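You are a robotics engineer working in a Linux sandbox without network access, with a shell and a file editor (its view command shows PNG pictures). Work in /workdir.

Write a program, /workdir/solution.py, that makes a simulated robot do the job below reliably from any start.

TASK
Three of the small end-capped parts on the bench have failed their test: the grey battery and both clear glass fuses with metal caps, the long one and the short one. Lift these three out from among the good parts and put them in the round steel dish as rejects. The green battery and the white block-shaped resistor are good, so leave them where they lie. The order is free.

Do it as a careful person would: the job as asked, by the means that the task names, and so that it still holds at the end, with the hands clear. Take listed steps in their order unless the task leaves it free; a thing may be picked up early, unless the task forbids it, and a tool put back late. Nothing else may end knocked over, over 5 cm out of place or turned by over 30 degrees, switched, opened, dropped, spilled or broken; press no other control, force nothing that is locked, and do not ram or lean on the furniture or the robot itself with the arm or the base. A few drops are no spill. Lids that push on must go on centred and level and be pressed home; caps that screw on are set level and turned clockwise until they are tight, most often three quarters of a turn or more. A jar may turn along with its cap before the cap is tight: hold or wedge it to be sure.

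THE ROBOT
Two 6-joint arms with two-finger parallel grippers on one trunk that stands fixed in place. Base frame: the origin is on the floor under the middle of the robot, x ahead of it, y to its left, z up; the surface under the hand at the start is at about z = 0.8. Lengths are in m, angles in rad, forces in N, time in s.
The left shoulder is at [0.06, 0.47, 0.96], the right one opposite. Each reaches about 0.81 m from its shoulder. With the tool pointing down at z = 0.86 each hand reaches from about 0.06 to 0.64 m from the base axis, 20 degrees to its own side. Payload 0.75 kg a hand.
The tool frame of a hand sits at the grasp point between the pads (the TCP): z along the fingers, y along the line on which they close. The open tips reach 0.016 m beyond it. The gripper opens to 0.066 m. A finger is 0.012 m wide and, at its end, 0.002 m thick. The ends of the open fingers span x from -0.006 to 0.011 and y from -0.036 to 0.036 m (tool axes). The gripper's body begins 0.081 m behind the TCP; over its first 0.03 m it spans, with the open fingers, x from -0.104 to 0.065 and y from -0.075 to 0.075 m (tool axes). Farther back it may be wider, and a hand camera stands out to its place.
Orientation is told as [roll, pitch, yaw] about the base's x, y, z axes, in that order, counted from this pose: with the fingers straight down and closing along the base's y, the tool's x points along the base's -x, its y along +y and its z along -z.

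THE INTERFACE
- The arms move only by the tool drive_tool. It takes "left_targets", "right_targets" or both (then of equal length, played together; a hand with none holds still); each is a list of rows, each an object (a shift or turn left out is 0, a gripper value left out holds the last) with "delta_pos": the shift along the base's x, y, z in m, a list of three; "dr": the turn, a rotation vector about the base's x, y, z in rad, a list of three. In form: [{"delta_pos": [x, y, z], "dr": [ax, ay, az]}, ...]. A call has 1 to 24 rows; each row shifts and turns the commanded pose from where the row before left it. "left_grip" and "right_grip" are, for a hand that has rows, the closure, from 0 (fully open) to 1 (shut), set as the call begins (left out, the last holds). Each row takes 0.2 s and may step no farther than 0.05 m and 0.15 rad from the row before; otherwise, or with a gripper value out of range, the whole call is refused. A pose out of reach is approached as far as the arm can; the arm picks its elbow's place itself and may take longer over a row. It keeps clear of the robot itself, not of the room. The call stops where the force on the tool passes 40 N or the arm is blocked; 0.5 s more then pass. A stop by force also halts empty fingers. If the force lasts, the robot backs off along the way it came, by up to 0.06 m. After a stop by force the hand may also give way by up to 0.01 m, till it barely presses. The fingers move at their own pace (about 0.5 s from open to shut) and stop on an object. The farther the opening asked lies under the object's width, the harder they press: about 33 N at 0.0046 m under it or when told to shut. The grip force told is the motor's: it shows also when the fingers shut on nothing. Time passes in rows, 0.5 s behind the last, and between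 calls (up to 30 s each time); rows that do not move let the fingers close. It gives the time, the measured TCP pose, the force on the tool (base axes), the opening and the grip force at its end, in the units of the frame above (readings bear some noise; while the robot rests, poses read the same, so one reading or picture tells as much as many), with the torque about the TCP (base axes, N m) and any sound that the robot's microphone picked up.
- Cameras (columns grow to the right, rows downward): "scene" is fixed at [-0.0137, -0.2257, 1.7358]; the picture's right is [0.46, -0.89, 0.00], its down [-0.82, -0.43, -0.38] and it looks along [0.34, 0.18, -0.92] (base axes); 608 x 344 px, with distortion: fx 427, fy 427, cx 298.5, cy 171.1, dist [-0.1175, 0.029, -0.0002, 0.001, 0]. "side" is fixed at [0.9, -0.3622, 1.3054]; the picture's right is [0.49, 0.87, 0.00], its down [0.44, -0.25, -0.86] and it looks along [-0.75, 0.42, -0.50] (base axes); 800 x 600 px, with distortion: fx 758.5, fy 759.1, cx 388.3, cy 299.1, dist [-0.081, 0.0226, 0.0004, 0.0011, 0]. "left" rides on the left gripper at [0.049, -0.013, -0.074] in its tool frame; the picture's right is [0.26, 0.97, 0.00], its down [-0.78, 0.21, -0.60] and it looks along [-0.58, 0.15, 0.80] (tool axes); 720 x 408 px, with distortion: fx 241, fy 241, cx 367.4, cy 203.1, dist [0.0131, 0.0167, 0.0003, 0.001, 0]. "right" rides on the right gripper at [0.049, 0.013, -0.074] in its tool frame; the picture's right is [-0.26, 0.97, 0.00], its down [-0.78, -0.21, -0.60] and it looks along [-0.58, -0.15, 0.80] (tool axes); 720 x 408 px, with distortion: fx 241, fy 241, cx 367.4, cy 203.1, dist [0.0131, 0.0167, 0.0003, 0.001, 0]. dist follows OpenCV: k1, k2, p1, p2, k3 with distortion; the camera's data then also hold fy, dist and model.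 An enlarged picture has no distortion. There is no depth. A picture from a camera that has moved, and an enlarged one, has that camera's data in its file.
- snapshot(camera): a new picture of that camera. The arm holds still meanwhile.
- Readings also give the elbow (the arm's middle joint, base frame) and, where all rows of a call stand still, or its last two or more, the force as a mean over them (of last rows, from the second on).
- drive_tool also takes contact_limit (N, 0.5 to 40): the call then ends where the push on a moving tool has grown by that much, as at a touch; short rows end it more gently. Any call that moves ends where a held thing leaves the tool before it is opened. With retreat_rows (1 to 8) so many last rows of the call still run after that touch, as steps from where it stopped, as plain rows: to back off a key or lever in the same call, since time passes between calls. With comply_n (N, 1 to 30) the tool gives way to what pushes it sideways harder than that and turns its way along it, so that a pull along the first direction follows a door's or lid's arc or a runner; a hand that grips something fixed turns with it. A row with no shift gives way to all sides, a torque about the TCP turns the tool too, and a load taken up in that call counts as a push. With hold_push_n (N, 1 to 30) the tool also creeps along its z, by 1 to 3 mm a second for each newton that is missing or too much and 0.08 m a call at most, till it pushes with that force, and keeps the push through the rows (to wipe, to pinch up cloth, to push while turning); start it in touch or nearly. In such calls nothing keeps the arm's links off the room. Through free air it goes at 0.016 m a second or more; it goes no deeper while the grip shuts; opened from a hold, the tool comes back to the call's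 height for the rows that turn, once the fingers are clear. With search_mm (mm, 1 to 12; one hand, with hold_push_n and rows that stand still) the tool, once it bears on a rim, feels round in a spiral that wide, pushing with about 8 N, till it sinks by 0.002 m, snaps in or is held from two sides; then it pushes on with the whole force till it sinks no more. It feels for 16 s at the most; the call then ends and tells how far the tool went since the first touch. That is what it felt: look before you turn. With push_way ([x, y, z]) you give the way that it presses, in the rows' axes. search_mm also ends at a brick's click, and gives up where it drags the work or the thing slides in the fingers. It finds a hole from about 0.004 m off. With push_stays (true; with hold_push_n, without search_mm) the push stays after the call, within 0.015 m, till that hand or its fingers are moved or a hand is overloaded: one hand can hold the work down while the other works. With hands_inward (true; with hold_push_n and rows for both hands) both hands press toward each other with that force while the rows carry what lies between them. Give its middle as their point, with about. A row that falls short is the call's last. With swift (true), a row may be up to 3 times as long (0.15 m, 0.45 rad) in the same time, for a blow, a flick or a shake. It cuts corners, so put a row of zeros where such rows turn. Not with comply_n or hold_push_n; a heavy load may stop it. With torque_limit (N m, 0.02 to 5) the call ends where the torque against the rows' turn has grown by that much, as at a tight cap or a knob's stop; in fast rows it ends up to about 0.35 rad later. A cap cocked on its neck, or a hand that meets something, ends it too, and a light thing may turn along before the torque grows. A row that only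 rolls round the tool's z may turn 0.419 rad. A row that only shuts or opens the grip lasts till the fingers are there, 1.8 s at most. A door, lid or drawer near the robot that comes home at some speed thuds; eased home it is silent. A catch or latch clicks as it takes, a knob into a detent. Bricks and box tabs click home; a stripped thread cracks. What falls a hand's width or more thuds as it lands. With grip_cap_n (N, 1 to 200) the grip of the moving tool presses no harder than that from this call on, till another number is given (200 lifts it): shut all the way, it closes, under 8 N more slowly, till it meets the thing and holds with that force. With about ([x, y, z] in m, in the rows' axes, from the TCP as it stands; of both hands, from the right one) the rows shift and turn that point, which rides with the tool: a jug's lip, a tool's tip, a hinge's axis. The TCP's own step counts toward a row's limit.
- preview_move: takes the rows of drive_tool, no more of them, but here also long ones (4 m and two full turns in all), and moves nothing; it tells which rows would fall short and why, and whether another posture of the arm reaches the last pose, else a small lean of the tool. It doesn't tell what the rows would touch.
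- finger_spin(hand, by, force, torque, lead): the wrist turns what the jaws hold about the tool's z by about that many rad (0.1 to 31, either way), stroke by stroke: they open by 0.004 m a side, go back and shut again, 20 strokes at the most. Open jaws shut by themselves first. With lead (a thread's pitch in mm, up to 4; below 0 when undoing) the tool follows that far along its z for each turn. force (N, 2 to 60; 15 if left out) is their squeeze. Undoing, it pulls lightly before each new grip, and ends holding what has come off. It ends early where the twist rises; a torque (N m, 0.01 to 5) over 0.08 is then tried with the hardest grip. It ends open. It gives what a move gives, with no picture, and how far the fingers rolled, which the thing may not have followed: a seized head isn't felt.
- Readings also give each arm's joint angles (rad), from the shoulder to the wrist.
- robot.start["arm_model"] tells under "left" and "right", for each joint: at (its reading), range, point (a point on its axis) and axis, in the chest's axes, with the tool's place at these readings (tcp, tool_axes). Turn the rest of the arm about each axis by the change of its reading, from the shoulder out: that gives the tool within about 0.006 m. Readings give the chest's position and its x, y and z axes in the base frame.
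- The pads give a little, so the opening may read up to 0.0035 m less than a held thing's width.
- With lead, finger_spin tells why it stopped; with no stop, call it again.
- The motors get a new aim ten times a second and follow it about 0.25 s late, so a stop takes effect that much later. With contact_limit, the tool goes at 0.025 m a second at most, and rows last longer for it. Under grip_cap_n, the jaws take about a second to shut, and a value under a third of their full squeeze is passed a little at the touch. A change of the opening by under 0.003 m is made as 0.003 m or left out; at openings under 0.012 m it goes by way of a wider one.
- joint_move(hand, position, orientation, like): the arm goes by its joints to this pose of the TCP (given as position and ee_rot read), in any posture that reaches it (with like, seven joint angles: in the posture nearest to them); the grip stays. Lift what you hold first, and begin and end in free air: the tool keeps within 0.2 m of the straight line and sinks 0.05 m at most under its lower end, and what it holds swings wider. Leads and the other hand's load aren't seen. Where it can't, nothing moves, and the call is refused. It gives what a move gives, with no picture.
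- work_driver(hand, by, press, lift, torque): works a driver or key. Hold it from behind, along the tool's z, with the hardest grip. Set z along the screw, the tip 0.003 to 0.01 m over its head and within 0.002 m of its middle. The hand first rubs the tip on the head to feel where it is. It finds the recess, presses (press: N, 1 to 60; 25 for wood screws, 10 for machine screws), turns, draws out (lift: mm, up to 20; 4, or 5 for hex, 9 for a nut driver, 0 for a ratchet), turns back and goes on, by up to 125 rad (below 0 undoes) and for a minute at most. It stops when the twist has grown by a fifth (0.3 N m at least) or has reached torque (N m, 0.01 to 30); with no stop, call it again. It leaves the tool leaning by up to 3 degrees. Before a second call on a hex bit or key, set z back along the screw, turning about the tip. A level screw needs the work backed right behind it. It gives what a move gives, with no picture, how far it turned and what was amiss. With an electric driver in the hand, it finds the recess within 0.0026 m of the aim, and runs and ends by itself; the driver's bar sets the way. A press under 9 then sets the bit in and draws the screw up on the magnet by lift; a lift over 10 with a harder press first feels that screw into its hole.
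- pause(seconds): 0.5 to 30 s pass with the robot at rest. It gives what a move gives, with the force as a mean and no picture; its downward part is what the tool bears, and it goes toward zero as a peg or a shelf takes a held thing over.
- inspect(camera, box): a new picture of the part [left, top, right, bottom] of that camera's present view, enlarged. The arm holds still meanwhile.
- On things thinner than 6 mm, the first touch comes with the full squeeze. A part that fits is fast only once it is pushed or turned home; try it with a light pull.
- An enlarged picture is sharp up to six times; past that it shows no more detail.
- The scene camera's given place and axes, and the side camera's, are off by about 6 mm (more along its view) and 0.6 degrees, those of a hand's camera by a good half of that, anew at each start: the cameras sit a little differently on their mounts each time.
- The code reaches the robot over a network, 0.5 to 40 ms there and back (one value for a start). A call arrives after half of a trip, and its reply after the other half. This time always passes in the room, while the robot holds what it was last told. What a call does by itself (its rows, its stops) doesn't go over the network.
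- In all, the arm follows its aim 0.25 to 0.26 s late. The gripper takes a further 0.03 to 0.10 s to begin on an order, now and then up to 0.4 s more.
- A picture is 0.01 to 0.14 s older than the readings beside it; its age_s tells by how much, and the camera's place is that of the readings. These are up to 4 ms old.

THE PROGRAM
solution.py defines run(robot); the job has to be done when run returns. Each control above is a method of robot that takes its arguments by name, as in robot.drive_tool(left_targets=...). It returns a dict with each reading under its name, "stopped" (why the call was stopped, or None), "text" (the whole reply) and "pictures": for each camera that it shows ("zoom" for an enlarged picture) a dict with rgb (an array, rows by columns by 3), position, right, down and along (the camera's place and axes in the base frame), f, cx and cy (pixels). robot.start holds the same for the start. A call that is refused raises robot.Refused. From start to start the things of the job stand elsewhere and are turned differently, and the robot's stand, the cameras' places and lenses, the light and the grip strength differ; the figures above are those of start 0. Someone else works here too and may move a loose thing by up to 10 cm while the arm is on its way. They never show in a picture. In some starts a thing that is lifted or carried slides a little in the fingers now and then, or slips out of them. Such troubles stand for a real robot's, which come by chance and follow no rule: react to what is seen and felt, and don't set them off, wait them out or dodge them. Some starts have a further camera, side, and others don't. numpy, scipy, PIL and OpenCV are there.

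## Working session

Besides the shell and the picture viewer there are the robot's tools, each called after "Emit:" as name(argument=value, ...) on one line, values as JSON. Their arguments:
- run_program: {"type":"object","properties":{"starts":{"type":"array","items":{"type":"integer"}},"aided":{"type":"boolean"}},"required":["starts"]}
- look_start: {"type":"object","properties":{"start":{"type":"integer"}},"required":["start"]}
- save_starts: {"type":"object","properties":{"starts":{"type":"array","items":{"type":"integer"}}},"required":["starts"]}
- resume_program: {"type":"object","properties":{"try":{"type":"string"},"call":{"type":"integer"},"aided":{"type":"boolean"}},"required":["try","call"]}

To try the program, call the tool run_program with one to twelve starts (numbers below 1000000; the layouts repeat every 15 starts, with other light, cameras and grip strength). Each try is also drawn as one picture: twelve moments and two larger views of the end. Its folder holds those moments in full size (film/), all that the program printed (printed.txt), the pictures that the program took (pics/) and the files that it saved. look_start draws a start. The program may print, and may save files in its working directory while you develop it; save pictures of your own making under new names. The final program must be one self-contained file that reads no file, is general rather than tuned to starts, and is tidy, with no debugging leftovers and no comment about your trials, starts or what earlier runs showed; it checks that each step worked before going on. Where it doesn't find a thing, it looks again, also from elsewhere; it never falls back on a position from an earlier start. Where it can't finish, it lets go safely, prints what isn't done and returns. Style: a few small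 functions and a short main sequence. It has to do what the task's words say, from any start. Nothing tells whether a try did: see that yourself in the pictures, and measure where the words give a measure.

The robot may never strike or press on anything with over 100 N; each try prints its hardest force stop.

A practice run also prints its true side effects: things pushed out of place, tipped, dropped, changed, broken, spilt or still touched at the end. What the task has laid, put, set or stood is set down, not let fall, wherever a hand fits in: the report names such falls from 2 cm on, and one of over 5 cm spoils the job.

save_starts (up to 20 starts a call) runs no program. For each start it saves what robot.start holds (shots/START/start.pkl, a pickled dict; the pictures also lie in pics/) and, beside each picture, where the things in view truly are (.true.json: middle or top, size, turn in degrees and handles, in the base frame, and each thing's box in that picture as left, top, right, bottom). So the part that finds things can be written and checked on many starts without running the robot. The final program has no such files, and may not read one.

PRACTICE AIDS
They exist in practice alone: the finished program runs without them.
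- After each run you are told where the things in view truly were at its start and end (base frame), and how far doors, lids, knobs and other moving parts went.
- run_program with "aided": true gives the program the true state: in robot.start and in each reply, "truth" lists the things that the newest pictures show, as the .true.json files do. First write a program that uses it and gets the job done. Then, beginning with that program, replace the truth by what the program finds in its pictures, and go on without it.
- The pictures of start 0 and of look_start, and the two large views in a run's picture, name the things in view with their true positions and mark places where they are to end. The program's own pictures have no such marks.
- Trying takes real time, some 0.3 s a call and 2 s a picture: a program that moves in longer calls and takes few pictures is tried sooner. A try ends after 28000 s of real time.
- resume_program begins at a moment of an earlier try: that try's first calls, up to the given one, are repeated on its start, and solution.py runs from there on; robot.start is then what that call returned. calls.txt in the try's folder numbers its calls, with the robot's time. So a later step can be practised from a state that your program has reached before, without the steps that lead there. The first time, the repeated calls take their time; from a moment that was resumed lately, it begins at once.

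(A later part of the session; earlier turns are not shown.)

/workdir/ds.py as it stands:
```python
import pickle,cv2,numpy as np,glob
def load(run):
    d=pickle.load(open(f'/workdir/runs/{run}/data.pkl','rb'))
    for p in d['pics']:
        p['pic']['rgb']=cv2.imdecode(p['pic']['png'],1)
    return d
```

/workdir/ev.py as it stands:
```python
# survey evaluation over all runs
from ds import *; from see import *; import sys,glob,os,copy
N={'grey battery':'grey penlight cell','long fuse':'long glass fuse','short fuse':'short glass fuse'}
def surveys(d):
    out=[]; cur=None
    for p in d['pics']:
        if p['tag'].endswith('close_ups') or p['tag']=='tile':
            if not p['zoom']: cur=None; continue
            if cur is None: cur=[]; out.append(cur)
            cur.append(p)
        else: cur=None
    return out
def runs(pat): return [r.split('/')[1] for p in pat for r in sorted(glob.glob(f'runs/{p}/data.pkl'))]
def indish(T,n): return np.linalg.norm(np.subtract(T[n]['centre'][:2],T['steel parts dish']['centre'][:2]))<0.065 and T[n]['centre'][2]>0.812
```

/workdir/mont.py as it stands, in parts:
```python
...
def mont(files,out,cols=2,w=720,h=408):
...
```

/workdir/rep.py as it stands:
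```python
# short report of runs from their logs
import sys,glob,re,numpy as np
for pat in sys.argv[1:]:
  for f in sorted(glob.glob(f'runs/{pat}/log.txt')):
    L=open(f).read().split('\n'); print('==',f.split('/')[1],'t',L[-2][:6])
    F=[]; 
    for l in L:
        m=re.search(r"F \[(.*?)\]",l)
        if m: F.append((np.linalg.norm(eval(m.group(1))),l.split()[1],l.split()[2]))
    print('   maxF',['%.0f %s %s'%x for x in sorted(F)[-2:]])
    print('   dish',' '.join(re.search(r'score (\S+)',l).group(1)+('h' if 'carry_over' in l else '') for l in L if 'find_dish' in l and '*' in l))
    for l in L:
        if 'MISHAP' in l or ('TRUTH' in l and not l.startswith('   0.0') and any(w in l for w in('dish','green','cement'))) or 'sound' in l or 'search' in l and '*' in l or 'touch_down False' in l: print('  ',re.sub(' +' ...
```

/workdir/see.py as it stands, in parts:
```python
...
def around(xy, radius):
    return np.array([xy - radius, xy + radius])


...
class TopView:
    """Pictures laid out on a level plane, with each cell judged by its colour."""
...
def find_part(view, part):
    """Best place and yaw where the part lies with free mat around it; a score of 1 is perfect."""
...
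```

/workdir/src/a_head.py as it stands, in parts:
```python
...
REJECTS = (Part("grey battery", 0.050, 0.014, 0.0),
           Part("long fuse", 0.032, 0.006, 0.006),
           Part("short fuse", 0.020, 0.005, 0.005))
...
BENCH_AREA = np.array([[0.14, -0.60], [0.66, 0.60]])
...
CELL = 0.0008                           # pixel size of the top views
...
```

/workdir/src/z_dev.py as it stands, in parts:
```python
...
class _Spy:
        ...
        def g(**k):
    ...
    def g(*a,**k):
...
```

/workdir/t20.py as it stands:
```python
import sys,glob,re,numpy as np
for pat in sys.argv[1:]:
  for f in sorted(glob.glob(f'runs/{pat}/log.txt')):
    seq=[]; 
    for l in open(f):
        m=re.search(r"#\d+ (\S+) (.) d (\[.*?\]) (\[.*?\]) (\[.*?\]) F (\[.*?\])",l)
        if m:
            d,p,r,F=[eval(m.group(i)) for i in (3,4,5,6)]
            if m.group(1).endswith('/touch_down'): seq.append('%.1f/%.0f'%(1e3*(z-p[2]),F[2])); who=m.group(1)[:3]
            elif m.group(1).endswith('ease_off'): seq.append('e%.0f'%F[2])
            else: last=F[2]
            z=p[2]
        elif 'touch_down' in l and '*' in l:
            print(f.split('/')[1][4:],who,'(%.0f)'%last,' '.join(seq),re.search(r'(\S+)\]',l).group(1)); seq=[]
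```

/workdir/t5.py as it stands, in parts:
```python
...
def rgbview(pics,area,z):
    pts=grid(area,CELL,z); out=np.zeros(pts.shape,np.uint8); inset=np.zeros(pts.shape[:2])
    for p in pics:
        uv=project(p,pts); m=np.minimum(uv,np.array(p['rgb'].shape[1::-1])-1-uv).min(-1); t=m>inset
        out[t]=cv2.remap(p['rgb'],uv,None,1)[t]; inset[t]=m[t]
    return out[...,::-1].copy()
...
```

Emit:
run_program(starts=[12,10,21,17,20,18,24,16], aided=true)

```text
start 12: the program ran to its end; ended at 195 s after 221 calls; force stops 0; side effects: none; picture: runs/007_start12/film.png
truly, at the start (base frame, m): grey penlight cell middle [0.329, 0.196, 0.807], turned -150.0 degrees; steel parts dish middle [0.333, -0.088, 0.821], turned -62.0 degrees; long glass fuse middle [0.421, 0.115, 0.803], turned -168.0 degrees; short glass fuse middle [0.344, 0.079, 0.803], turned -143.0 degrees; green penlight cell middle [0.361, 0.138, 0.807], turned -152.0 degrees; cement power resistor middle [0.413, 0.458, 0.804], turned -165.0 degrees; calculator clear key middle [0.541, -0.091, 0.816], slid to -0.0 (shut 0.0, open 0.002); calculator zero key middle [0.541, -0.114, 0.816], slid to -0.0 (shut 0.0, open 0.002); calculator equals key middle [0.541, -0.137, 0.816], slid to -0.0 (shut 0.0, open 0.002); calculator plus key middle [0.541, -0.16, 0.816], slid to -0.0 (shut 0.0, open 0.002); calculator one key middle [0.564, -0.091, 0.816], slid to -0.0 (shut 0.0, open 0.002); calculator two key middle [0.564, -0.114, 0.816], slid to -0.0 (shut 0.0, open 0.002); calculator three key middle [0.564, -0.137, 0.816], slid to -0.0 (shut 0.0, open 0.002); calculator minus key middle [0.564, -0.16, 0.816], slid to -0.0 (shut 0.0, open 0.002); calculator four key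 middle [0.586, -0.091, 0.816], slid to -0.0 (shut 0.0, open 0.002); calculator five key middle [0.586, -0.114, 0.816], slid to -0.0 (shut 0.0, open 0.002)
truly, at the end (base frame, m): grey penlight cell middle [0.367, -0.063, 0.821], turned 107.0 degrees; steel parts dish middle [0.333, -0.087, 0.821], turned -61.0 degrees; long glass fuse middle [0.336, -0.058, 0.817], turned 120.0 degrees; short glass fuse middle [0.319, -0.106, 0.817], turned 115.0 degrees; green penlight cell middle [0.361, 0.138, 0.807], turned -152.0 degrees; cement power resistor middle [0.413, 0.458, 0.804], turned -165.0 degrees; red meter lead middle [0.62, -0.542, 0.806]; black meter lead middle [0.626, -0.544, 0.806]; pliers middle [0.63, 0.762, 0.808], turned -10.0 degrees; red meter probe middle [0.646, -0.54, 0.806], turned -90.0 degrees
truly, parts that move: calculator clear key slides from 0 (shut) to 2 (open) mm: -0 at the start, -0 to -0 on the way, -0 at the end; calculator zero key slides from 0 (shut) to 2 (open) mm: -0 at the start, -0 to -0 on the way, -0 at the end; calculator equals key slides from 0 (shut) to 2 (open) mm: -0 at the start, -0 to -0 on the way, -0 at the end; calculator plus key slides from 0 (shut) to 2 (open) mm: -0 at the start, -0 to -0 on the way, -0 at the end; calculator one key slides from 0 (shut) to 2 (open) mm: -0 at the start, -0 to -0 on the way, -0 at the end; calculator two key slides from 0 (shut) to 2 (open) mm: -0 at the start, -0 to -0 on the way, -0 at the end; calculator three key slides from 0 (shut) to 2 (open) mm: -0 at the start, -0 to -0 on the way, -0 at the end; calculator minus key slides from 0 (shut) to 2 (open) mm: -0 at the start, -0 to -0 on the way, -0 at the end
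The grey battery and both fuses lie in the dish.

start 10: the program ran to its end; ended at 211 s after 249 calls; force stops 0; side effects: none; picture: runs/007_start10/film.png
truly, at the start (base frame, m): grey penlight cell middle [0.325, -0.013, 0.807], turned 22.0 degrees; steel parts dish middle [0.275, -0.255, 0.821], turned 86.0 degrees; long glass fuse middle [0.238, -0.008, 0.803], turned 156.0 degrees; short glass fuse middle [0.422, -0.099, 0.803], turned 33.0 degrees; green penlight cell middle [0.448, 0.034, 0.807], turned 3.0 degrees; cement power resistor middle [0.398, 0.176, 0.804], turned 95.0 degrees; red meter lead plug middle [0.556, -0.313, 0.84], turned -90.0 degrees; black meter lead plug middle [0.556, -0.287, 0.84], turned -90.0 degrees; calculator clear key middle [0.491, -0.041, 0.816], slid to -0.0 (shut 0.0, open 0.002); multimeter selector middle [0.61, -0.3, 0.838], turned to 0.0 degrees (shut 0.0, open 120.0); calculator zero key middle [0.491, -0.064, 0.816], slid to -0.0 (shut 0.0, open 0.002); calculator equals key middle [0.491, -0.087, 0.816], slid to -0.0 (shut 0.0, open 0.002); red meter lead middle [0.57, -0.492, 0.806]; calculator one key middle [0.514, -0.041, 0.816], slid to -0.0 (shut 0.0, open 0.002); black meter lead middle [0.576, -0.494, 0.806]; calculator plus key middle [0.491, -0.11, 0.816], slid to -0.0 (shut 0.0, open 0.002)
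truly, at the end (base frame, m): grey penlight cell middle [0.262, -0.239, 0.821], turned 45.0 degrees; steel parts dish middle [0.277, -0.257, 0.821], turned 85.0 degrees; long glass fuse middle [0.296, -0.278, 0.817], turned -146.0 degrees; short glass fuse middle [0.305, -0.243, 0.817], turned 38.0 degrees; green penlight cell middle [0.448, 0.034, 0.807], turned 3.0 degrees; cement power resistor middle [0.398, 0.176, 0.804], turned 95.0 degrees; red meter lead middle [0.57, -0.492, 0.806]; black meter lead middle [0.576, -0.494, 0.806]; red supply lead middle [0.561, 0.438, 0.814]; pliers middle [0.58, 0.812, 0.808], turned -10.0 degrees; black supply lead middle [0.595, 0.404, 0.815]; red meter lead plug middle [0.556, -0.313, 0.84], turned -90.0 degrees
truly, parts that move: calculator clear key slides from 0 (shut) to 2 (open) mm: -0 at the start, -0 to -0 on the way, -0 at the end; multimeter selector turns from 0 (shut) to 120 (open) degrees: 0 at the start, 0 to 0 on the way, 0 at the end; calculator zero key slides from 0 (shut) to 2 (open) mm: -0 at the start, -0 to -0 on the way, -0 at the end; calculator equals key slides from 0 (shut) to 2 (open) mm: -0 at the start, -0 to -0 on the way, -0 at the end; calculator one key slides from 0 (shut) to 2 (open) mm: -0 at the start, -0 to -0 on the way, -0 at the end; calculator plus key slides from 0 (shut) to 2 (open) mm: -0 at the start, -0 to -0 on the way, -0 at the end; calculator minus key slides from 0 (shut) to 2 (open) mm: -0 at the start, -0 to -0 on the way, -0 at the end; calculator two key slides from 0 (shut) to 2 (open) mm: -0 at the start, -0 to -0 on the way, -0 at the end
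Looking again: right arm: stopped in row 6 (right hand): the held thing left the tool; the commanded pose is now the measured one.
The grey battery and both fuses lie in the dish.

start 21: the program ran to its end; ended at 274 s after 320 calls; force stops 0; side effects: none; picture: runs/007_start21/film.png
truly, at the start (base frame, m): grey penlight cell middle [0.357, 0.322, 0.807], turned 147.0 degrees; steel parts dish middle [0.394, -0.11, 0.821], turned -175.0 degrees; long glass fuse middle [0.39, 0.129, 0.803], turned 161.0 degrees; short glass fuse middle [0.41, 0.012, 0.803], turned -6.0 degrees; green penlight cell middle [0.289, 0.27, 0.807], turned 45.0 degrees; cement power resistor middle [0.369, 0.438, 0.804], turned 64.0 degrees; calculator clear key middle [0.541, -0.091, 0.816], slid to -0.0 (shut 0.0, open 0.002); calculator zero key middle [0.541, -0.114, 0.816], slid to -0.0 (shut 0.0, open 0.002); calculator equals key middle [0.541, -0.137, 0.816], slid to -0.0 (shut 0.0, open 0.002); calculator plus key middle [0.541, -0.16, 0.816], slid to -0.0 (shut 0.0, open 0.002); calculator one key middle [0.564, -0.091, 0.816], slid to -0.0 (shut 0.0, open 0.002); calculator two key middle [0.564, -0.114, 0.816], slid to -0.0 (shut 0.0, open 0.002); calculator three key middle [0.564, -0.137, 0.816], slid to -0.0 (shut 0.0, open 0.002); calculator minus key middle [0.564, -0.16, 0.816], slid to -0.0 (shut 0.0, open 0.002); calculator four key middle [0.586, -0.091, 0.816], slid to -0.0 (shut 0.0, open 0.002); calculator five key middle [0.586, -0.114, 0.816], slid to -0.0 (shut 0.0, open 0.002)
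truly, at the end (base frame, m): grey penlight cell middle [0.429, -0.135, 0.821], turned -109.0 degrees; steel parts dish middle [0.394, -0.11, 0.821], turned -175.0 degrees; long glass fuse middle [0.383, -0.136, 0.817], turned -130.0 degrees; short glass fuse middle [0.373, -0.09, 0.817], turned 54.0 degrees; green penlight cell middle [0.289, 0.27, 0.807], turned 45.0 degrees; cement power resistor middle [0.369, 0.438, 0.804], turned 64.0 degrees; red meter lead middle [0.619, -0.542, 0.806]; black meter lead middle [0.626, -0.544, 0.806]; red meter probe middle [0.646, -0.54, 0.806], turned -90.0 degrees; red meter lead plug middle [0.606, -0.363, 0.84], turned -90.0 degrees
truly, parts that move: calculator clear key slides from 0 (shut) to 2 (open) mm: -0 at the start, -0 to -0 on the way, -0 at the end; calculator zero key slides from 0 (shut) to 2 (open) mm: -0 at the start, -0 to -0 on the way, -0 at the end; calculator equals key slides from 0 (shut) to 2 (open) mm: -0 at the start, -0 to -0 on the way, -0 at the end; calculator plus key slides from 0 (shut) to 2 (open) mm: -0 at the start, -0 to -0 on the way, -0 at the end; calculator one key slides from 0 (shut) to 2 (open) mm: -0 at the start, -0 to -0 on the way, -0 at the end; calculator two key slides from 0 (shut) to 2 (open) mm: -0 at the start, -0 to -0 on the way, -0 at the end; calculator three key slides from 0 (shut) to 2 (open) mm: -0 at the start, -0 to -0 on the way, -0 at the end; calculator minus key slides from 0 (shut) to 2 (open) mm: -0 at the start, -0 to -0 on the way, -0 at the end
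The grey battery and both fuses lie in the dish.

start 17: the program ran to its end; ended at 176 s after 208 calls; force stops 0; side effects: none; picture: runs/007_start17/film.png
truly, at the start (base frame, m): grey penlight cell middle [0.262, 0.284, 0.807], turned 78.0 degrees; steel parts dish middle [0.353, -0.029, 0.821], turned -75.0 degrees; long glass fuse middle [0.252, 0.381, 0.803], turned 78.0 degrees; short glass fuse middle [0.364, 0.128, 0.803], turned -148.0 degrees; green penlight cell middle [0.334, 0.258, 0.807], turned 83.0 degrees; cement power resistor middle [0.377, 0.423, 0.804], turned -93.0 degrees; calculator clear key middle [0.491, -0.091, 0.816], slid to -0.0 (shut 0.0, open 0.002); pen click button middle [0.491, 0.101, 0.804], slid to -0.0 (shut 0.0, open 0.006); calculator zero key middle [0.491, -0.114, 0.816], slid to -0.0 (shut 0.0, open 0.002); calculator one key middle [0.514, -0.091, 0.816], slid to -0.0 (shut 0.0, open 0.002); calculator equals key middle [0.491, -0.137, 0.816], slid to -0.0 (shut 0.0, open 0.002); calculator two key middle [0.514, -0.114, 0.816], slid to -0.0 (shut 0.0, open 0.002); calculator plus key middle [0.491, -0.16, 0.816], slid to -0.0 (shut 0.0, open 0.002); calculator four key middle [0.536, -0.091, 0.816], slid to -0.0 (shut 0.0, open 0.002); calculator three key middle [0.514, -0.137, 0.816], slid to -0.0 (shut 0.0, open 0.002); red supply lead middle [0.561, 0.388, 0.814]
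truly, at the end (base frame, m): grey penlight cell middle [0.381, -0.013, 0.821], turned 128.0 degrees; steel parts dish middle [0.355, -0.028, 0.821], turned -75.0 degrees; long glass fuse middle [0.328, -0.035, 0.817], turned 122.0 degrees; short glass fuse middle [0.344, 0.001, 0.817], turned 126.0 degrees; green penlight cell middle [0.334, 0.258, 0.807], turned 83.0 degrees; cement power resistor middle [0.377, 0.423, 0.804], turned -93.0 degrees; red meter lead middle [0.569, -0.542, 0.806]; black meter lead middle [0.576, -0.544, 0.806]; pliers middle [0.58, 0.762, 0.808], turned -10.0 degrees; red meter probe middle [0.596, -0.54, 0.806], turned -90.0 degrees; black meter probe middle [0.596, -0.485, 0.806], turned -90.0 degrees; red meter lead plug middle [0.556, -0.363, 0.84], turned -90.0 degrees; red supply lead middle [0.561, 0.388, 0.814]; black meter lead plug middle [0.556, -0.337, 0.84], turned -90.0 degrees
truly, parts that move: calculator clear key slides from 0 (shut) to 2 (open) mm: -0 at the start, -0 to -0 on the way, -0 at the end; pen click button slides from 0 (shut) to 6 (open) mm: -0 at the start, -0 to -0 on the way, -0 at the end; calculator zero key slides from 0 (shut) to 2 (open) mm: -0 at the start, -0 to -0 on the way, -0 at the end; calculator one key slides from 0 (shut) to 2 (open) mm: -0 at the start, -0 to -0 on the way, -0 at the end; calculator equals key slides from 0 (shut) to 2 (open) mm: -0 at the start, -0 to -0 on the way, -0 at the end; calculator two key slides from 0 (shut) to 2 (open) mm: -0 at the start, -0 to -0 on the way, -0 at the end; calculator plus key slides from 0 (shut) to 2 (open) mm: -0 at the start, -0 to -0 on the way, -0 at the end; calculator four key slides from 0 (shut) to 2 (open) mm: -0 at the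 start, -0 to -0 on the way, -0 at the end
The grey battery and both fuses lie in the dish.

start 20: the program ran to its end; ended at 248 s after 299 calls; force stops 0; side effects: none; picture: runs/007_start20/film.png
truly, at the start (base frame, m): grey penlight cell middle [0.366, 0.125, 0.807], turned 28.0 degrees; steel parts dish middle [0.407, -0.217, 0.821], turned -179.0 degrees; long glass fuse middle [0.368, -0.035, 0.803], turned 93.0 degrees; short glass fuse middle [0.424, -0.087, 0.803], turned 2.0 degrees; green penlight cell middle [0.458, -0.045, 0.807], turned -179.0 degrees; cement power resistor middle [0.464, 0.057, 0.804], turned 4.0 degrees; calculator equals key middle [0.591, -0.187, 0.816], slid to -0.0 (shut 0.0, open 0.002); calculator zero key middle [0.591, -0.164, 0.816], slid to -0.0 (shut 0.0, open 0.002); calculator plus key middle [0.591, -0.21, 0.816], slid to -0.0 (shut 0.0, open 0.002); calculator clear key middle [0.591, -0.141, 0.816], slid to -0.0 (shut 0.0, open 0.002); pen click button middle [0.591, 0.051, 0.804], slid to -0.0 (shut 0.0, open 0.006); calculator three key middle [0.614, -0.187, 0.816], slid to -0.0 (shut 0.0, open 0.002); calculator two key middle [0.614, -0.164, 0.816], slid to -0.0 (shut 0.0, open 0.002); calculator minus key middle [0.614, -0.21, 0.816], slid to -0.0 (shut 0.0, open 0.002); calculator one key middle [0.614, -0.141, 0.816], slid to -0.0 (shut 0.0, open 0.002); calculator six key middle [0.636, -0.187, 0.816], slid to -0.0 (shut 0.0, open 0.002)
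truly, at the end (base frame, m): grey penlight cell middle [0.41, -0.22, 0.821], turned 33.0 degrees; steel parts dish middle [0.409, -0.22, 0.821], turned -179.0 degrees; long glass fuse middle [0.393, -0.192, 0.817], turned 37.0 degrees; short glass fuse middle [0.427, -0.245, 0.817], turned 28.0 degrees; green penlight cell middle [0.458, -0.045, 0.807], turned -179.0 degrees; cement power resistor middle [0.464, 0.057, 0.804], turned 4.0 degrees; red meter lead middle [0.669, -0.592, 0.806]; black meter lead middle [0.676, -0.594, 0.806]
truly, parts that move: calculator equals key slides from 0 (shut) to 2 (open) mm: -0 at the start, -0 to -0 on the way, -0 at the end; calculator zero key slides from 0 (shut) to 2 (open) mm: -0 at the start, -0 to -0 on the way, -0 at the end; calculator plus key slides from 0 (shut) to 2 (open) mm: -0 at the start, -0 to -0 on the way, -0 at the end; calculator clear key slides from 0 (shut) to 2 (open) mm: -0 at the start, -0 to -0 on the way, -0 at the end; pen click button slides from 0 (shut) to 6 (open) mm: -0 at the start, -0 to -0 on the way, -0 at the end; calculator three key slides from 0 (shut) to 2 (open) mm: -0 at the start, -0 to -0 on the way, -0 at the end; calculator two key slides from 0 (shut) to 2 (open) mm: -0 at the start, -0 to -0 on the way, -0 at the end; calculator minus key slides from 0 (shut) to 2 (open) mm: -0 at the start, -0 to -0 on the way, -0 at the end
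Looking again: the grey battery is not where it was seen.
The grey battery and both fuses lie in the dish.

start 18: the program ran to its end; ended at 195 s after 226 calls; force stops 0; side effects: none; picture: runs/007_start18/film.png
truly, at the start (base frame, m): grey penlight cell middle [0.262, -0.041, 0.807], turned 72.0 degrees; steel parts dish middle [0.35, -0.339, 0.821], turned -102.0 degrees; long glass fuse middle [0.387, -0.233, 0.803], turned -3.0 degrees; short glass fuse middle [0.372, -0.185, 0.803], turned 137.0 degrees; green penlight cell middle [0.494, -0.18, 0.807], turned 73.0 degrees; cement power resistor middle [0.37, 0.029, 0.804], turned -131.0 degrees; red supply lead middle [0.611, 0.388, 0.814]; black supply lead middle [0.645, 0.354, 0.815]; red lead alligator clip middle [0.588, 0.173, 0.803], turned -104.0 degrees; black supply lead plug middle [0.784, 0.463, 0.874], turned -90.0 degrees; red supply lead plug middle [0.784, 0.497, 0.874], turned -90.0 degrees; pliers middle [0.63, 0.762, 0.808], turned -10.0 degrees; supply output switch middle [0.794, 0.41, 0.87], turned to 10.0 degrees (shut -10.0, open 10.0); supply mains switch middle [0.794, 0.548, 0.87], turned to 10.0 degrees (shut -10.0, open 10.0); red lead clip jaw middle [0.607, 0.162, 0.804], turned to 0.0 degrees (shut 0.0, open 21.0); black lead alligator clip middle [0.65, 0.176, 0.803], turned -98.0 degrees
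truly, at the end (base frame, m): grey penlight cell middle [0.334, -0.316, 0.821], turned 32.0 degrees; steel parts dish middle [0.35, -0.339, 0.821], turned -101.0 degrees; long glass fuse middle [0.353, -0.335, 0.817], turned 28.0 degrees; short glass fuse middle [0.364, -0.359, 0.817], turned -157.0 degrees; green penlight cell middle [0.494, -0.18, 0.807], turned 73.0 degrees; cement power resistor middle [0.37, 0.029, 0.804], turned -131.0 degrees; red meter lead middle [0.62, -0.542, 0.806]; black meter lead middle [0.626, -0.544, 0.806]; pliers middle [0.63, 0.762, 0.808], turned -10.0 degrees; red meter probe middle [0.646, -0.54, 0.806], turned -90.0 degrees; red supply lead middle [0.611, 0.388, 0.814]; red meter lead plug middle [0.606, -0.363, 0.84], turned -90.0 degrees
truly, parts that move: supply output switch turns from -10 (shut) to 10 (open) degrees: 10 at the start, 10 to 10 on the way, 10 at the end; supply mains switch turns from -10 (shut) to 10 (open) degrees: 10 at the start, 10 to 10 on the way, 10 at the end; red lead clip jaw turns from 0 (shut) to 21 (open) degrees: 0 at the start, 0 to 0 on the way, 0 at the end; calculator plus key slides from 0 (shut) to 2 (open) mm: -0 at the start, -0 to -0 on the way, -0 at the end; calculator equals key slides from 0 (shut) to 2 (open) mm: -0 at the start, -0 to -0 on the way, -0 at the end; calculator minus key slides from 0 (shut) to 2 (open) mm: -0 at the start, -0 to -0 on the way, -0 at the end; calculator zero key slides from 0 (shut) to 2 (open) mm: -0 at the start, -0 to -0 on the way, -0 at the end; calculator three key slides from 0 (shut) to 2 (open) mm: -0 at the start, -0 to -0 on the way, -0 at the end
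The grey battery and both fuses lie in the dish.

start 24: the program ran to its end; ended at 171 s after 206 calls; force stops 0; side effects: none; picture: runs/007_start24/film.png
truly, at the start (base frame, m): grey penlight cell middle [0.47, -0.025, 0.807], turned 82.0 degrees; steel parts dish middle [0.423, -0.308, 0.821], turned -6.0 degrees; long glass fuse middle [0.42, -0.095, 0.803], turned -100.0 degrees; short glass fuse middle [0.486, -0.203, 0.803], turned 68.0 degrees; green penlight cell middle [0.405, 0.008, 0.807], turned 176.0 degrees; cement power resistor middle [0.318, -0.011, 0.804], turned -141.0 degrees; calculator clear key middle [0.541, -0.091, 0.816], slid to -0.0 (shut 0.0, open 0.002); calculator zero key middle [0.541, -0.114, 0.816], slid to -0.0 (shut 0.0, open 0.002); calculator equals key middle [0.541, -0.137, 0.816], slid to -0.0 (shut 0.0, open 0.002); pen click button middle [0.541, 0.101, 0.804], slid to -0.0 (shut 0.0, open 0.006); calculator one key middle [0.564, -0.091, 0.816], slid to -0.0 (shut 0.0, open 0.002); calculator plus key middle [0.541, -0.16, 0.816], slid to -0.0 (shut 0.0, open 0.002); calculator two key middle [0.564, -0.114, 0.816], slid to -0.0 (shut 0.0, open 0.002); calculator three key middle [0.564, -0.137, 0.816], slid to -0.0 (shut 0.0, open 0.002); calculator four key middle [0.586, -0.091, 0.816], slid to -0.0 (shut 0.0, open 0.002); black meter lead plug middle [0.606, -0.337, 0.84], turned -90.0 degrees
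truly, at the end (base frame, m): grey penlight cell middle [0.437, -0.329, 0.821], turned 22.0 degrees; steel parts dish middle [0.423, -0.308, 0.821], turned -6.0 degrees; long glass fuse middle [0.423, -0.296, 0.817], turned -153.0 degrees; short glass fuse middle [0.417, -0.282, 0.817], turned 29.0 degrees; green penlight cell middle [0.405, 0.008, 0.807], turned 176.0 degrees; cement power resistor middle [0.318, -0.011, 0.804], turned -141.0 degrees; red meter lead middle [0.62, -0.542, 0.806]; black meter lead middle [0.626, -0.544, 0.806]; pliers middle [0.63, 0.762, 0.808], turned -10.0 degrees; red meter probe middle [0.646, -0.54, 0.806], turned -90.0 degrees; red meter lead plug middle [0.606, -0.363, 0.84], turned -90.0 degrees; black meter probe middle [0.646, -0.485, 0.806], turned -90.0 degrees
truly, parts that move: calculator clear key slides from 0 (shut) to 2 (open) mm: -0 at the start, -0 to -0 on the way, -0 at the end; calculator zero key slides from 0 (shut) to 2 (open) mm: -0 at the start, -0 to -0 on the way, -0 at the end; calculator equals key slides from 0 (shut) to 2 (open) mm: -0 at the start, -0 to -0 on the way, -0 at the end; pen click button slides from 0 (shut) to 6 (open) mm: -0 at the start, -0 to -0 on the way, -0 at the end; calculator one key slides from 0 (shut) to 2 (open) mm: -0 at the start, -0 to -0 on the way, -0 at the end; calculator plus key slides from 0 (shut) to 2 (open) mm: -0 at the start, -0 to -0 on the way, -0 at the end; calculator two key slides from 0 (shut) to 2 (open) mm: -0 at the start, -0 to -0 on the way, -0 at the end; calculator three key slides from 0 (shut) to 2 (open) mm: -0 at the start, -0 to -0 on the way, -0 at the end
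The grey battery and both fuses lie in the dish.

start 16: the program ran to its end; ended at 169 s after 201 calls; force stops 0; side effects: none; picture: runs/007_start16/film.png
truly, at the start (base frame, m): grey penlight cell middle [0.4, 0.386, 0.807], turned -177.0 degrees; steel parts dish middle [0.431, 0.056, 0.821], turned -47.0 degrees; long glass fuse middle [0.355, 0.283, 0.803], turned -118.0 degrees; short glass fuse middle [0.419, 0.274, 0.803], turned 83.0 degrees; green penlight cell middle [0.452, 0.236, 0.807], turned 87.0 degrees; cement power resistor middle [0.504, 0.416, 0.804], turned 40.0 degrees; calculator clear key middle [0.591, -0.091, 0.816], slid to -0.0 (shut 0.0, open 0.002); calculator zero key middle [0.591, -0.114, 0.816], slid to -0.0 (shut 0.0, open 0.002); pen click button middle [0.591, 0.101, 0.804], slid to -0.0 (shut 0.0, open 0.006); calculator equals key middle [0.591, -0.137, 0.816], slid to -0.0 (shut 0.0, open 0.002); calculator one key middle [0.614, -0.091, 0.816], slid to -0.0 (shut 0.0, open 0.002); calculator plus key middle [0.591, -0.16, 0.816], slid to -0.0 (shut 0.0, open 0.002); calculator two key middle [0.614, -0.114, 0.816], slid to -0.0 (shut 0.0, open 0.002); calculator three key middle [0.614, -0.137, 0.816], slid to -0.0 (shut 0.0, open 0.002); calculator four key middle [0.636, -0.091, 0.816], slid to -0.0 (shut 0.0, open 0.002); calculator minus key middle [0.614, -0.16, 0.816], slid to -0.0 (shut 0.0, open 0.002)
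truly, at the end (base frame, m): grey penlight cell middle [0.45, 0.073, 0.821], turned 133.0 degrees; steel parts dish middle [0.431, 0.056, 0.821], turned -47.0 degrees; long glass fuse middle [0.408, 0.038, 0.817], turned 127.0 degrees; short glass fuse middle [0.411, 0.081, 0.817], turned 130.0 degrees; green penlight cell middle [0.452, 0.236, 0.807], turned 87.0 degrees; cement power resistor middle [0.504, 0.416, 0.804], turned 40.0 degrees
truly, parts that move: calculator clear key slides from 0 (shut) to 2 (open) mm: -0 at the start, -0 to -0 on the way, -0 at the end; calculator zero key slides from 0 (shut) to 2 (open) mm: -0 at the start, -0 to -0 on the way, -0 at the end; pen click button slides from 0 (shut) to 6 (open) mm: -0 at the start, -0 to -0 on the way, -0 at the end; calculator equals key slides from 0 (shut) to 2 (open) mm: -0 at the start, -0 to -0 on the way, -0 at the end; calculator one key slides from 0 (shut) to 2 (open) mm: -0 at the start, -0 to -0 on the way, -0 at the end; calculator plus key slides from 0 (shut) to 2 (open) mm: -0 at the start, -0 to -0 on the way, -0 at the end; calculator two key slides from 0 (shut) to 2 (open) mm: -0 at the start, -0 to -0 on the way, -0 at the end; calculator three key slides from 0 (shut) to 2 (open) mm: -0 at the start, -0 to -0 on the way, -0 at the end
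The grey battery and both fuses lie in the dish.
```

```bash
cd /workdir && ls runs | tail -9 && python3 rep.py '007*'; python3 t20.py '007_start2[01]' '007_start1[07]'; n=$(grep -n "MISHAP" runs/007_start10/log.txt | head -1 | cut -d: -f1); sed -n "$((n-10)),$((n+6))p" runs/007_start10/log.txt | cut -c1-200| sed 's/  */ /g'
```

```text
006_start19
007_start10
007_start12
007_start16
007_start17
007_start18
007_start20
007_start21
007_start24
== 007_start10 t  210.4
   maxF ['23 #29 pick_up/line_up', '24 #30 pick_up/line_up']
   dish 0.75 0.75 0.54h 0.73 0.51h 0.73 0.51h 0.73
    48.5 ! MISHAP right arm: stopped in row 6 (right hand): the held thing left the tool; the commanded pose is now the measured one
    203.6 TRUTH steel parts dish [0.277, -0.257, 0.821] 85.0 0
== 007_start12 t  193.7
   maxF ['28 #121 carry_over_dish/carry_to', '31 #187 carry_over_dish/carry_to']
   dish 0.99 0.54h 0.99 0.48h 0.99 0.43h 0.99
== 007_start16 t  169.0
   maxF ['25 #171 set_down/carry_to', '29 #64 set_down/rise_to']
   dish 0.95 0.48h 0.95 0.49h 0.95 0.47h 0.95
== 007_start17 t  175.6
   maxF ['24 #176 carry_over_dish/carry_to', '27 #57 set_down/carry_to']
   dish 0.97 0.47h 0.44h 0.97 0.45h 0.47h 0.97 0.47h 0.46h 0.97
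== 007_start18 t  194.9
   maxF ['22 #163 next_reject/search', '23 #138 search/open_to']
   dish 0.74 0.50h 0.74 0.50h 0.74 0.49h 0.74
    116.1 * search/find_part grey battery xy [0.3632, 0.0176] yaw 66 score 0.13
    120.1 * search/find_part grey battery xy [0.4248, 0.5452] yaw 108 score 0.01
    122.3 * search/find_part grey battery xy [0.3628, 0.5772] yaw 12 score 0.01
    124.5 * search/find_part grey battery xy [0.6128, 0.4524] yaw 60 score 0.22
    127.7 * search/find_part grey battery xy [0.2992, 0.1452] yaw 18 score 0.01
    129.9 * search/find_part grey battery xy [0.5212, 0.29] yaw 78 score 0.15
    132.1 * search/find_part grey battery xy [0.5712, 0.2764] yaw 54 score 0.09
    135.3 * search/find_part grey battery xy [0.3656, 0.042] yaw 150 score 0.13
    137.5 * search/find_part grey battery xy [0.3748, 0.0268] yaw 66 score 0.16
    139.7 * search/find_part grey battery xy [0.6256, 0.1636] yaw 78 score 0.08
    148.4 * search/find_part grey battery xy [0.2584, -0.0364] yaw 72 score 0.84
    151.8 * next_reject/search xy [0.2584, -0.0364] yaw 72 score 0.84
== 007_start20 t  248.0
   maxF ['25 #244 pick_up/line_up', '25 #182 pick_up/line_up']
   dish 0.90 0.90 0.91 0.59h 0.91 0.55h 0.91 0.54h 0.91
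    28.6 ! MISHAP the grey battery is not where it was seen
    186.9 TRUTH steel parts dish [0.409, -0.22, 0.821] -179.0 0
== 007_start21 t  273.7
   maxF ['27 #286 carry_over_dish/carry_to', '27 #211 pick_up/touch_down']
   dish 0.76 0.76 0.56h 0.58h 0.76 0.76 0.55h 0.56h 0.75 0.56h 0.57h 0.76
    223.7 * search/find_part long fuse xy [0.3112, 0.0184] yaw 0 score 1.00
    227.5 * next_reject/search xy [0.3112, 0.0184] yaw 0 score 1.00
== 007_start24 t  170.7
   maxF ['26 #24 pick_up/line_up', '27 #39 pick_up/touch_down']
   dish 0.76 0.46h 0.75 0.47h 0.75 0.48h 0.75
start20 pic (5) 6.0/4 7.2/2 5.9/4 0.7/4 3.0/4 1.0/9 e3 e0 0.8005
start20 set (2) 5.5/2 2.6/3 -0.1/4 3.6/2 1.2/6 4.7/4 1.2/6 0.2/8 1.8/6 0.0/11 e5 e4 e3 e2 0.8022
start20 pic (5) 3.6/5 5.0/4 4.4/6 3.9/6 4.9/5 1.1/9 0.1/11 e4 e1 0.7992
start20 set (6) 6.0/6 4.2/6 2.9/6 2.0/8 0.9/8 0.9/14 e4 e1 0.8145
start20 pic (6) 5.7/5 4.2/4 2.7/6 3.0/4 2.9/5 1.1/9 e5 e1 0.7989
start20 set (6) 5.6/4 4.3/6 2.1/6 2.9/6 2.4/8 0.8/15 e6 e1 0.813
start20 pic (3) 4.9/5 5.1/4 3.3/4 1.9/5 2.4/8 0.1/9 e5 e1 e0 0.7988
start20 set (5) 4.9/6 2.7/6 3.1/5 2.7/6 0.0/14 e7 e2 e-0 0.8139
start21 pic (6) 5.3/6 4.7/7 6.6/6 1.9/5 2.5/6 2.4/12 0.2/18 e6 e-1 0.8011
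start21 set (4) 1.8/5 3.8/4 2.1/6 1.0/7 0.7/7 0.1/9 0.1/12 e3 e1 0.8021
start21 pic (5) 4.2/5 5.2/5 5.9/4 1.8/5 3.1/5 2.8/3 0.0/8 0.2/11 e4 e2 0.8005
start21 set (5) 7.0/4 2.4/3 2.3/4 0.2/7 0.4/8 0.3/10 e2 e-0 0.8148
start21 pic (5) 5.3/5 5.2/5 2.8/5 2.0/6 0.1/13 e7 e3 e0 0.8019
start21 set (4) 4.7/5 3.2/5 3.2/6 1.3/12 e8 e4 e-0 0.8019
start21 pic (0) 4.3/0 3.7/1 -0.4/5 2.1/4 0.2/11 e4 e1 0.8034
start21 set (5) 2.6/6 3.8/5 1.9/8 0.1/11 e4 e2 e-1 0.8172
start21 pic (6) 6.5/5 4.8/6 5.2/2 0.9/5 0.4/11 e5 e1 0.8003
start21 set (6) 3.7/6 2.4/5 3.5/6 2.0/6 0.6/9 0.0/15 e3 e3 e-1 0.8144
start10 pic (-0) 3.0/3 3.0/6 4.4/5 5.3/5 3.6/5 3.2/5 2.6/4 1.0/11 e5 e2 e-0 0.8002
start10 pic (6) 5.5/6 5.3/4 4.6/5 3.8/5 2.5/5 2.4/5 2.1/11 e7 e3 e-0 0.8001
start10 set (5) 4.8/6 5.6/6 2.7/6 1.9/11 0.3/16 e3 e-1 0.8159
start10 pic (5) 4.8/5 5.5/5 3.4/4 2.1/8 0.0/11 e3 e0 0.8001
start10 set (6) 4.9/6 3.1/6 3.4/6 1.4/9 1.1/17 e9 e-0 0.814
start10 pic (0) 1.6/4 4.5/5 3.1/5 2.7/5 1.8/8 0.2/14 e9 e5 e1 e-2 0.7998
start10 set (3) 3.3/6 5.1/6 2.0/7 3.7/5 1.7/11 0.4/20 e9 e-0 0.8137
start17 pic (-0) 0.7/5 4.9/6 5.5/6 4.0/6 3.2/6 3.0/6 1.9/14 e5 e-2 0.7996
start17 set (3) 7.8/0 3.9/1 0.9/4 2.1/5 3.0/3 1.4/5 1.6/5 0.1/13 e9 e5 e2 e-0 0.81
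start17 pic (6) 5.7/8 4.5/8 4.5/5 1.9/15 e-2 0.8003
start17 set (2) 7.7/3 1.5/5 4.4/1 2.3/4 1.6/4 2.6/5 0.5/8 e2 e1 e-1 0.8097
start17 pic (3) 4.1/3 2.9/3 2.8/4 1.7/5 2.8/5 0.8/9 e2 e0 0.798
start17 set (6) 6.1/4 3.5/5 5.0/3 2.1/12 e6 e3 e-1 0.8117
 43.0 #50 touch_down/ease_off r d [0.0, 0.0, 3.0] [0.3325, -0.0126, 0.8162] [0.0, -0.004, 0.42] F [0.9, -0.2, 1.7] op 0.032 0.0 
 43.7 #51 touch_down/ease_off r d [0.0, 0.0, 3.0] [0.3322, -0.0139, 0.8162] [-0.005, 0.002, 0.42] F [-0.2, 0.4, -0.2] op 0.0323 0.1 
 43.7 * pick_up/touch_down True tip [0.3286, -0.0156, 0.8002]
 43.7 * sight_from_hand/find_part grey battery xy [0.328, -0.0128] yaw 24 score 0.93
 43.7 * pick_up/sight_from_hand grey battery xy [0.328, -0.0128] yaw 24 score 0.93 tip [0.3286, -0.0156, 0.8002]
 43.7 TRUTH grey penlight cell [0.327, -0.017, 0.807] 21.0 44
 45.3 #53 pick_up/open_to r d [0.0, 0.0, 0.0] [0.3318, -0.0154, 0.8163] [-0.009, 0.007, 0.417] F [0.2, 1.2, 1.1] op 0.0132 16.0 
 46.1 #54 move_part/pick_up r d [0.0, 0.0, 0.0] [0.3318, -0.0153, 0.8163] [-0.009, 0.007, 0.417] F [0.4, 0.5, 0.9] op 0.0132 16.3 
 46.1 TRUTH grey penlight cell [0.332, -0.034, 0.807] 26.0 177
 48.5 #55 pick_up/rise_to r d [0.0, 0.0, 61.7] [0.3302, -0.0176, 0.8618] [-0.024, 0.033, 0.417] F [-2.4, -1.0, -0.7] op 0.0007 0.1 stopped in row 6 (right hand): the held thing left the tool; the co
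 48.5 ! MISHAP right arm: stopped in row 6 (right hand): the held thing left the tool; the commanded pose is now the measured one
 49.9 #56 park/rise_to r d [0.0, 0.0, 46.1] [0.3296, -0.0192, 0.8916] [-0.04, 0.056, 0.415] F [-1.4, -1.2, -8.0] op 0.0007 0.1 
 50.9 #57 park/rise_to r d [0.6, 1.6, 16.3] [0.3311, -0.0172, 0.9086] [-0.026, 0.033, 0.415] F [3.0, 6.2, -4.5] op 0.0007 0.0 
 54.6 #58 clear_hands/park r d [-27.1, -593.7, 137.4] [0.3045, -0.6042, 1.0695] [0.033, -0.037, 0.005] F [-8.5, 5.4, -6.9] op 0.0007 0.0 
 54.6 * survey/find_dish xy [0.2736, -0.26] yaw 0 score 0.75
 54.6 * something_new_in_dish False
 54.6 * next_reject/find_part grey battery xy [0.3224, -0.0392] yaw 24 score 0.95
```

View /workdir/runs/007_start21/film.png

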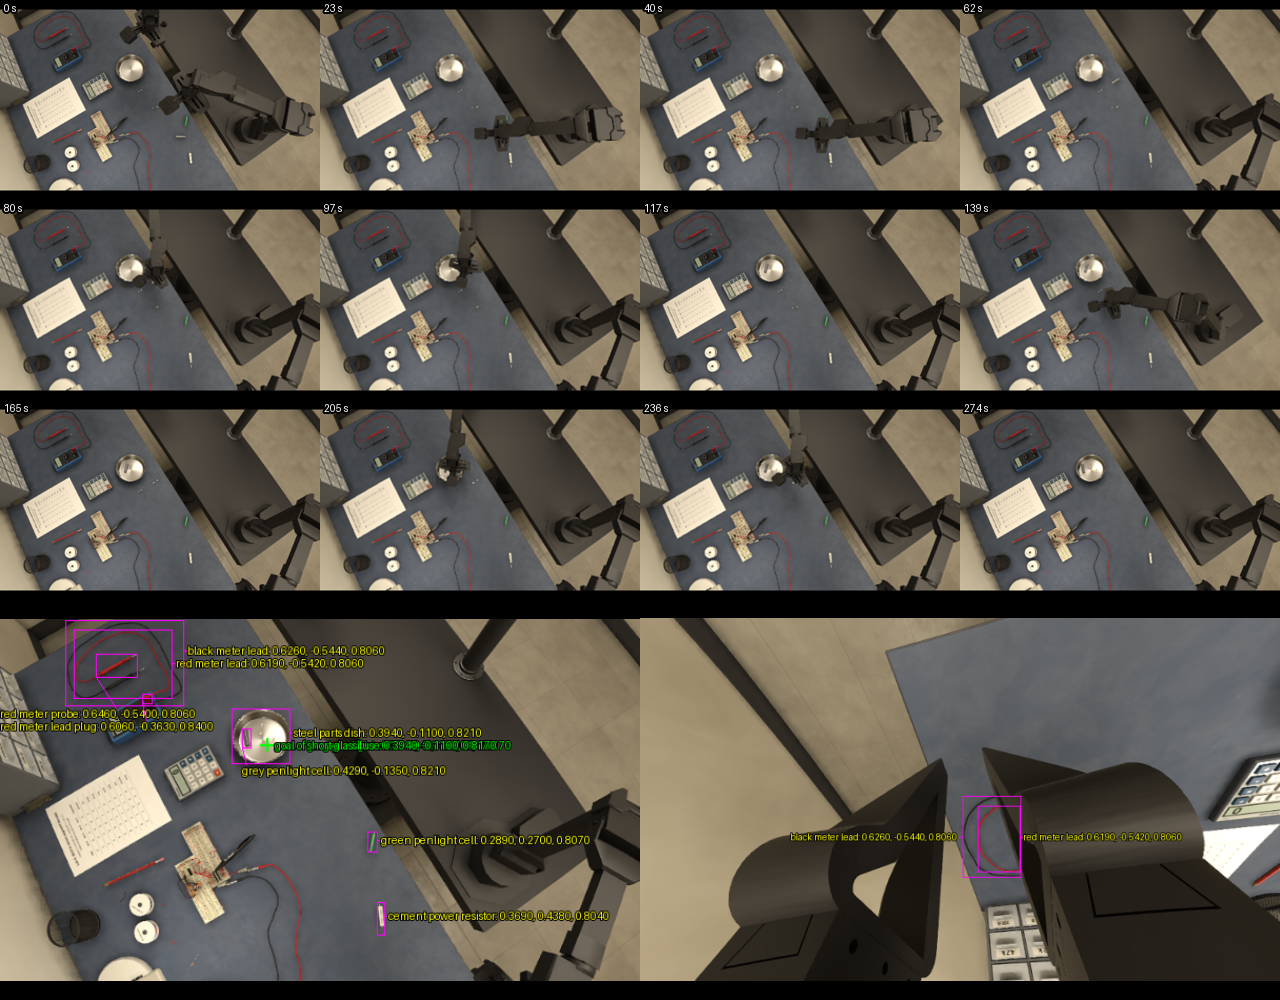

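```bash
cd /workdir && grep -h "next_reject/find_part" runs/007_start18/log.txt runs/007_start21/log.txt | cut -c1-120 | awk '{print $1,$4,$5,$7,$8,$10,$12}' | column -c 200; cat > t21.py <<'E'
from ev import *; from mont import mont; from t5 import rgbview,g
ims=[]
for run,k,part in [('007_start18',0,REJECTS[0]),('007_start21',4,REJECTS[1])]:
    d=load(run); s=surveys(d)[k]; T=s[-1]['truth']; pics=[p['pic'] for p in s]; c=np.array(T[N[part.name]]['centre'][:2]); A=around(c,0.06)
    V=TopView(pics,BENCH_AREA,0.805); like=(fuse_fit if part.cap else battery_fit)(V,part)[0]
    i,j=((A[0]-BENCH_AREA[0])/CELL).astype(int); cut=lambda x:x[i:i+150,j:j+150]
    print(T[N[part.name]],find_part(V,part))
    ims+=[rgbview(pics,A,0.805),g(cut(V.mat)),g(cut(like)),g(cut(V.light)/2+0.6),g(cut(V.blueness)+0.3)]
mont(ims,'v/m.png',5,300,300)
E
python3 t21.py
```

```text
{'name': 'grey penlight cell', 'centre': [0.262, -0.041, 0.807], 'size': [0.05, 0.014, 0.014], 'yaw': 72.0, 'tilt': 0, 'foot_top_z': [0.8, 0.814]} Sight(xy=array([0.364 , 0.0472]), yaw=np.float64(0.6283185307179586), score=np.float32(0.22286701))
{'name': 'long glass fuse', 'centre': [0.315, 0.011, 0.803], 'size': [0.032, 0.006, 0.006], 'yaw': -178.0, 'tilt': 65, 'foot_top_z': [0.799, 0.807]} Sight(xy=array([ 0.3144, -0.0064]), yaw=np.float64(0.10471975511965978), score=np.float32(0.45986655))bash: column: command not found
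```

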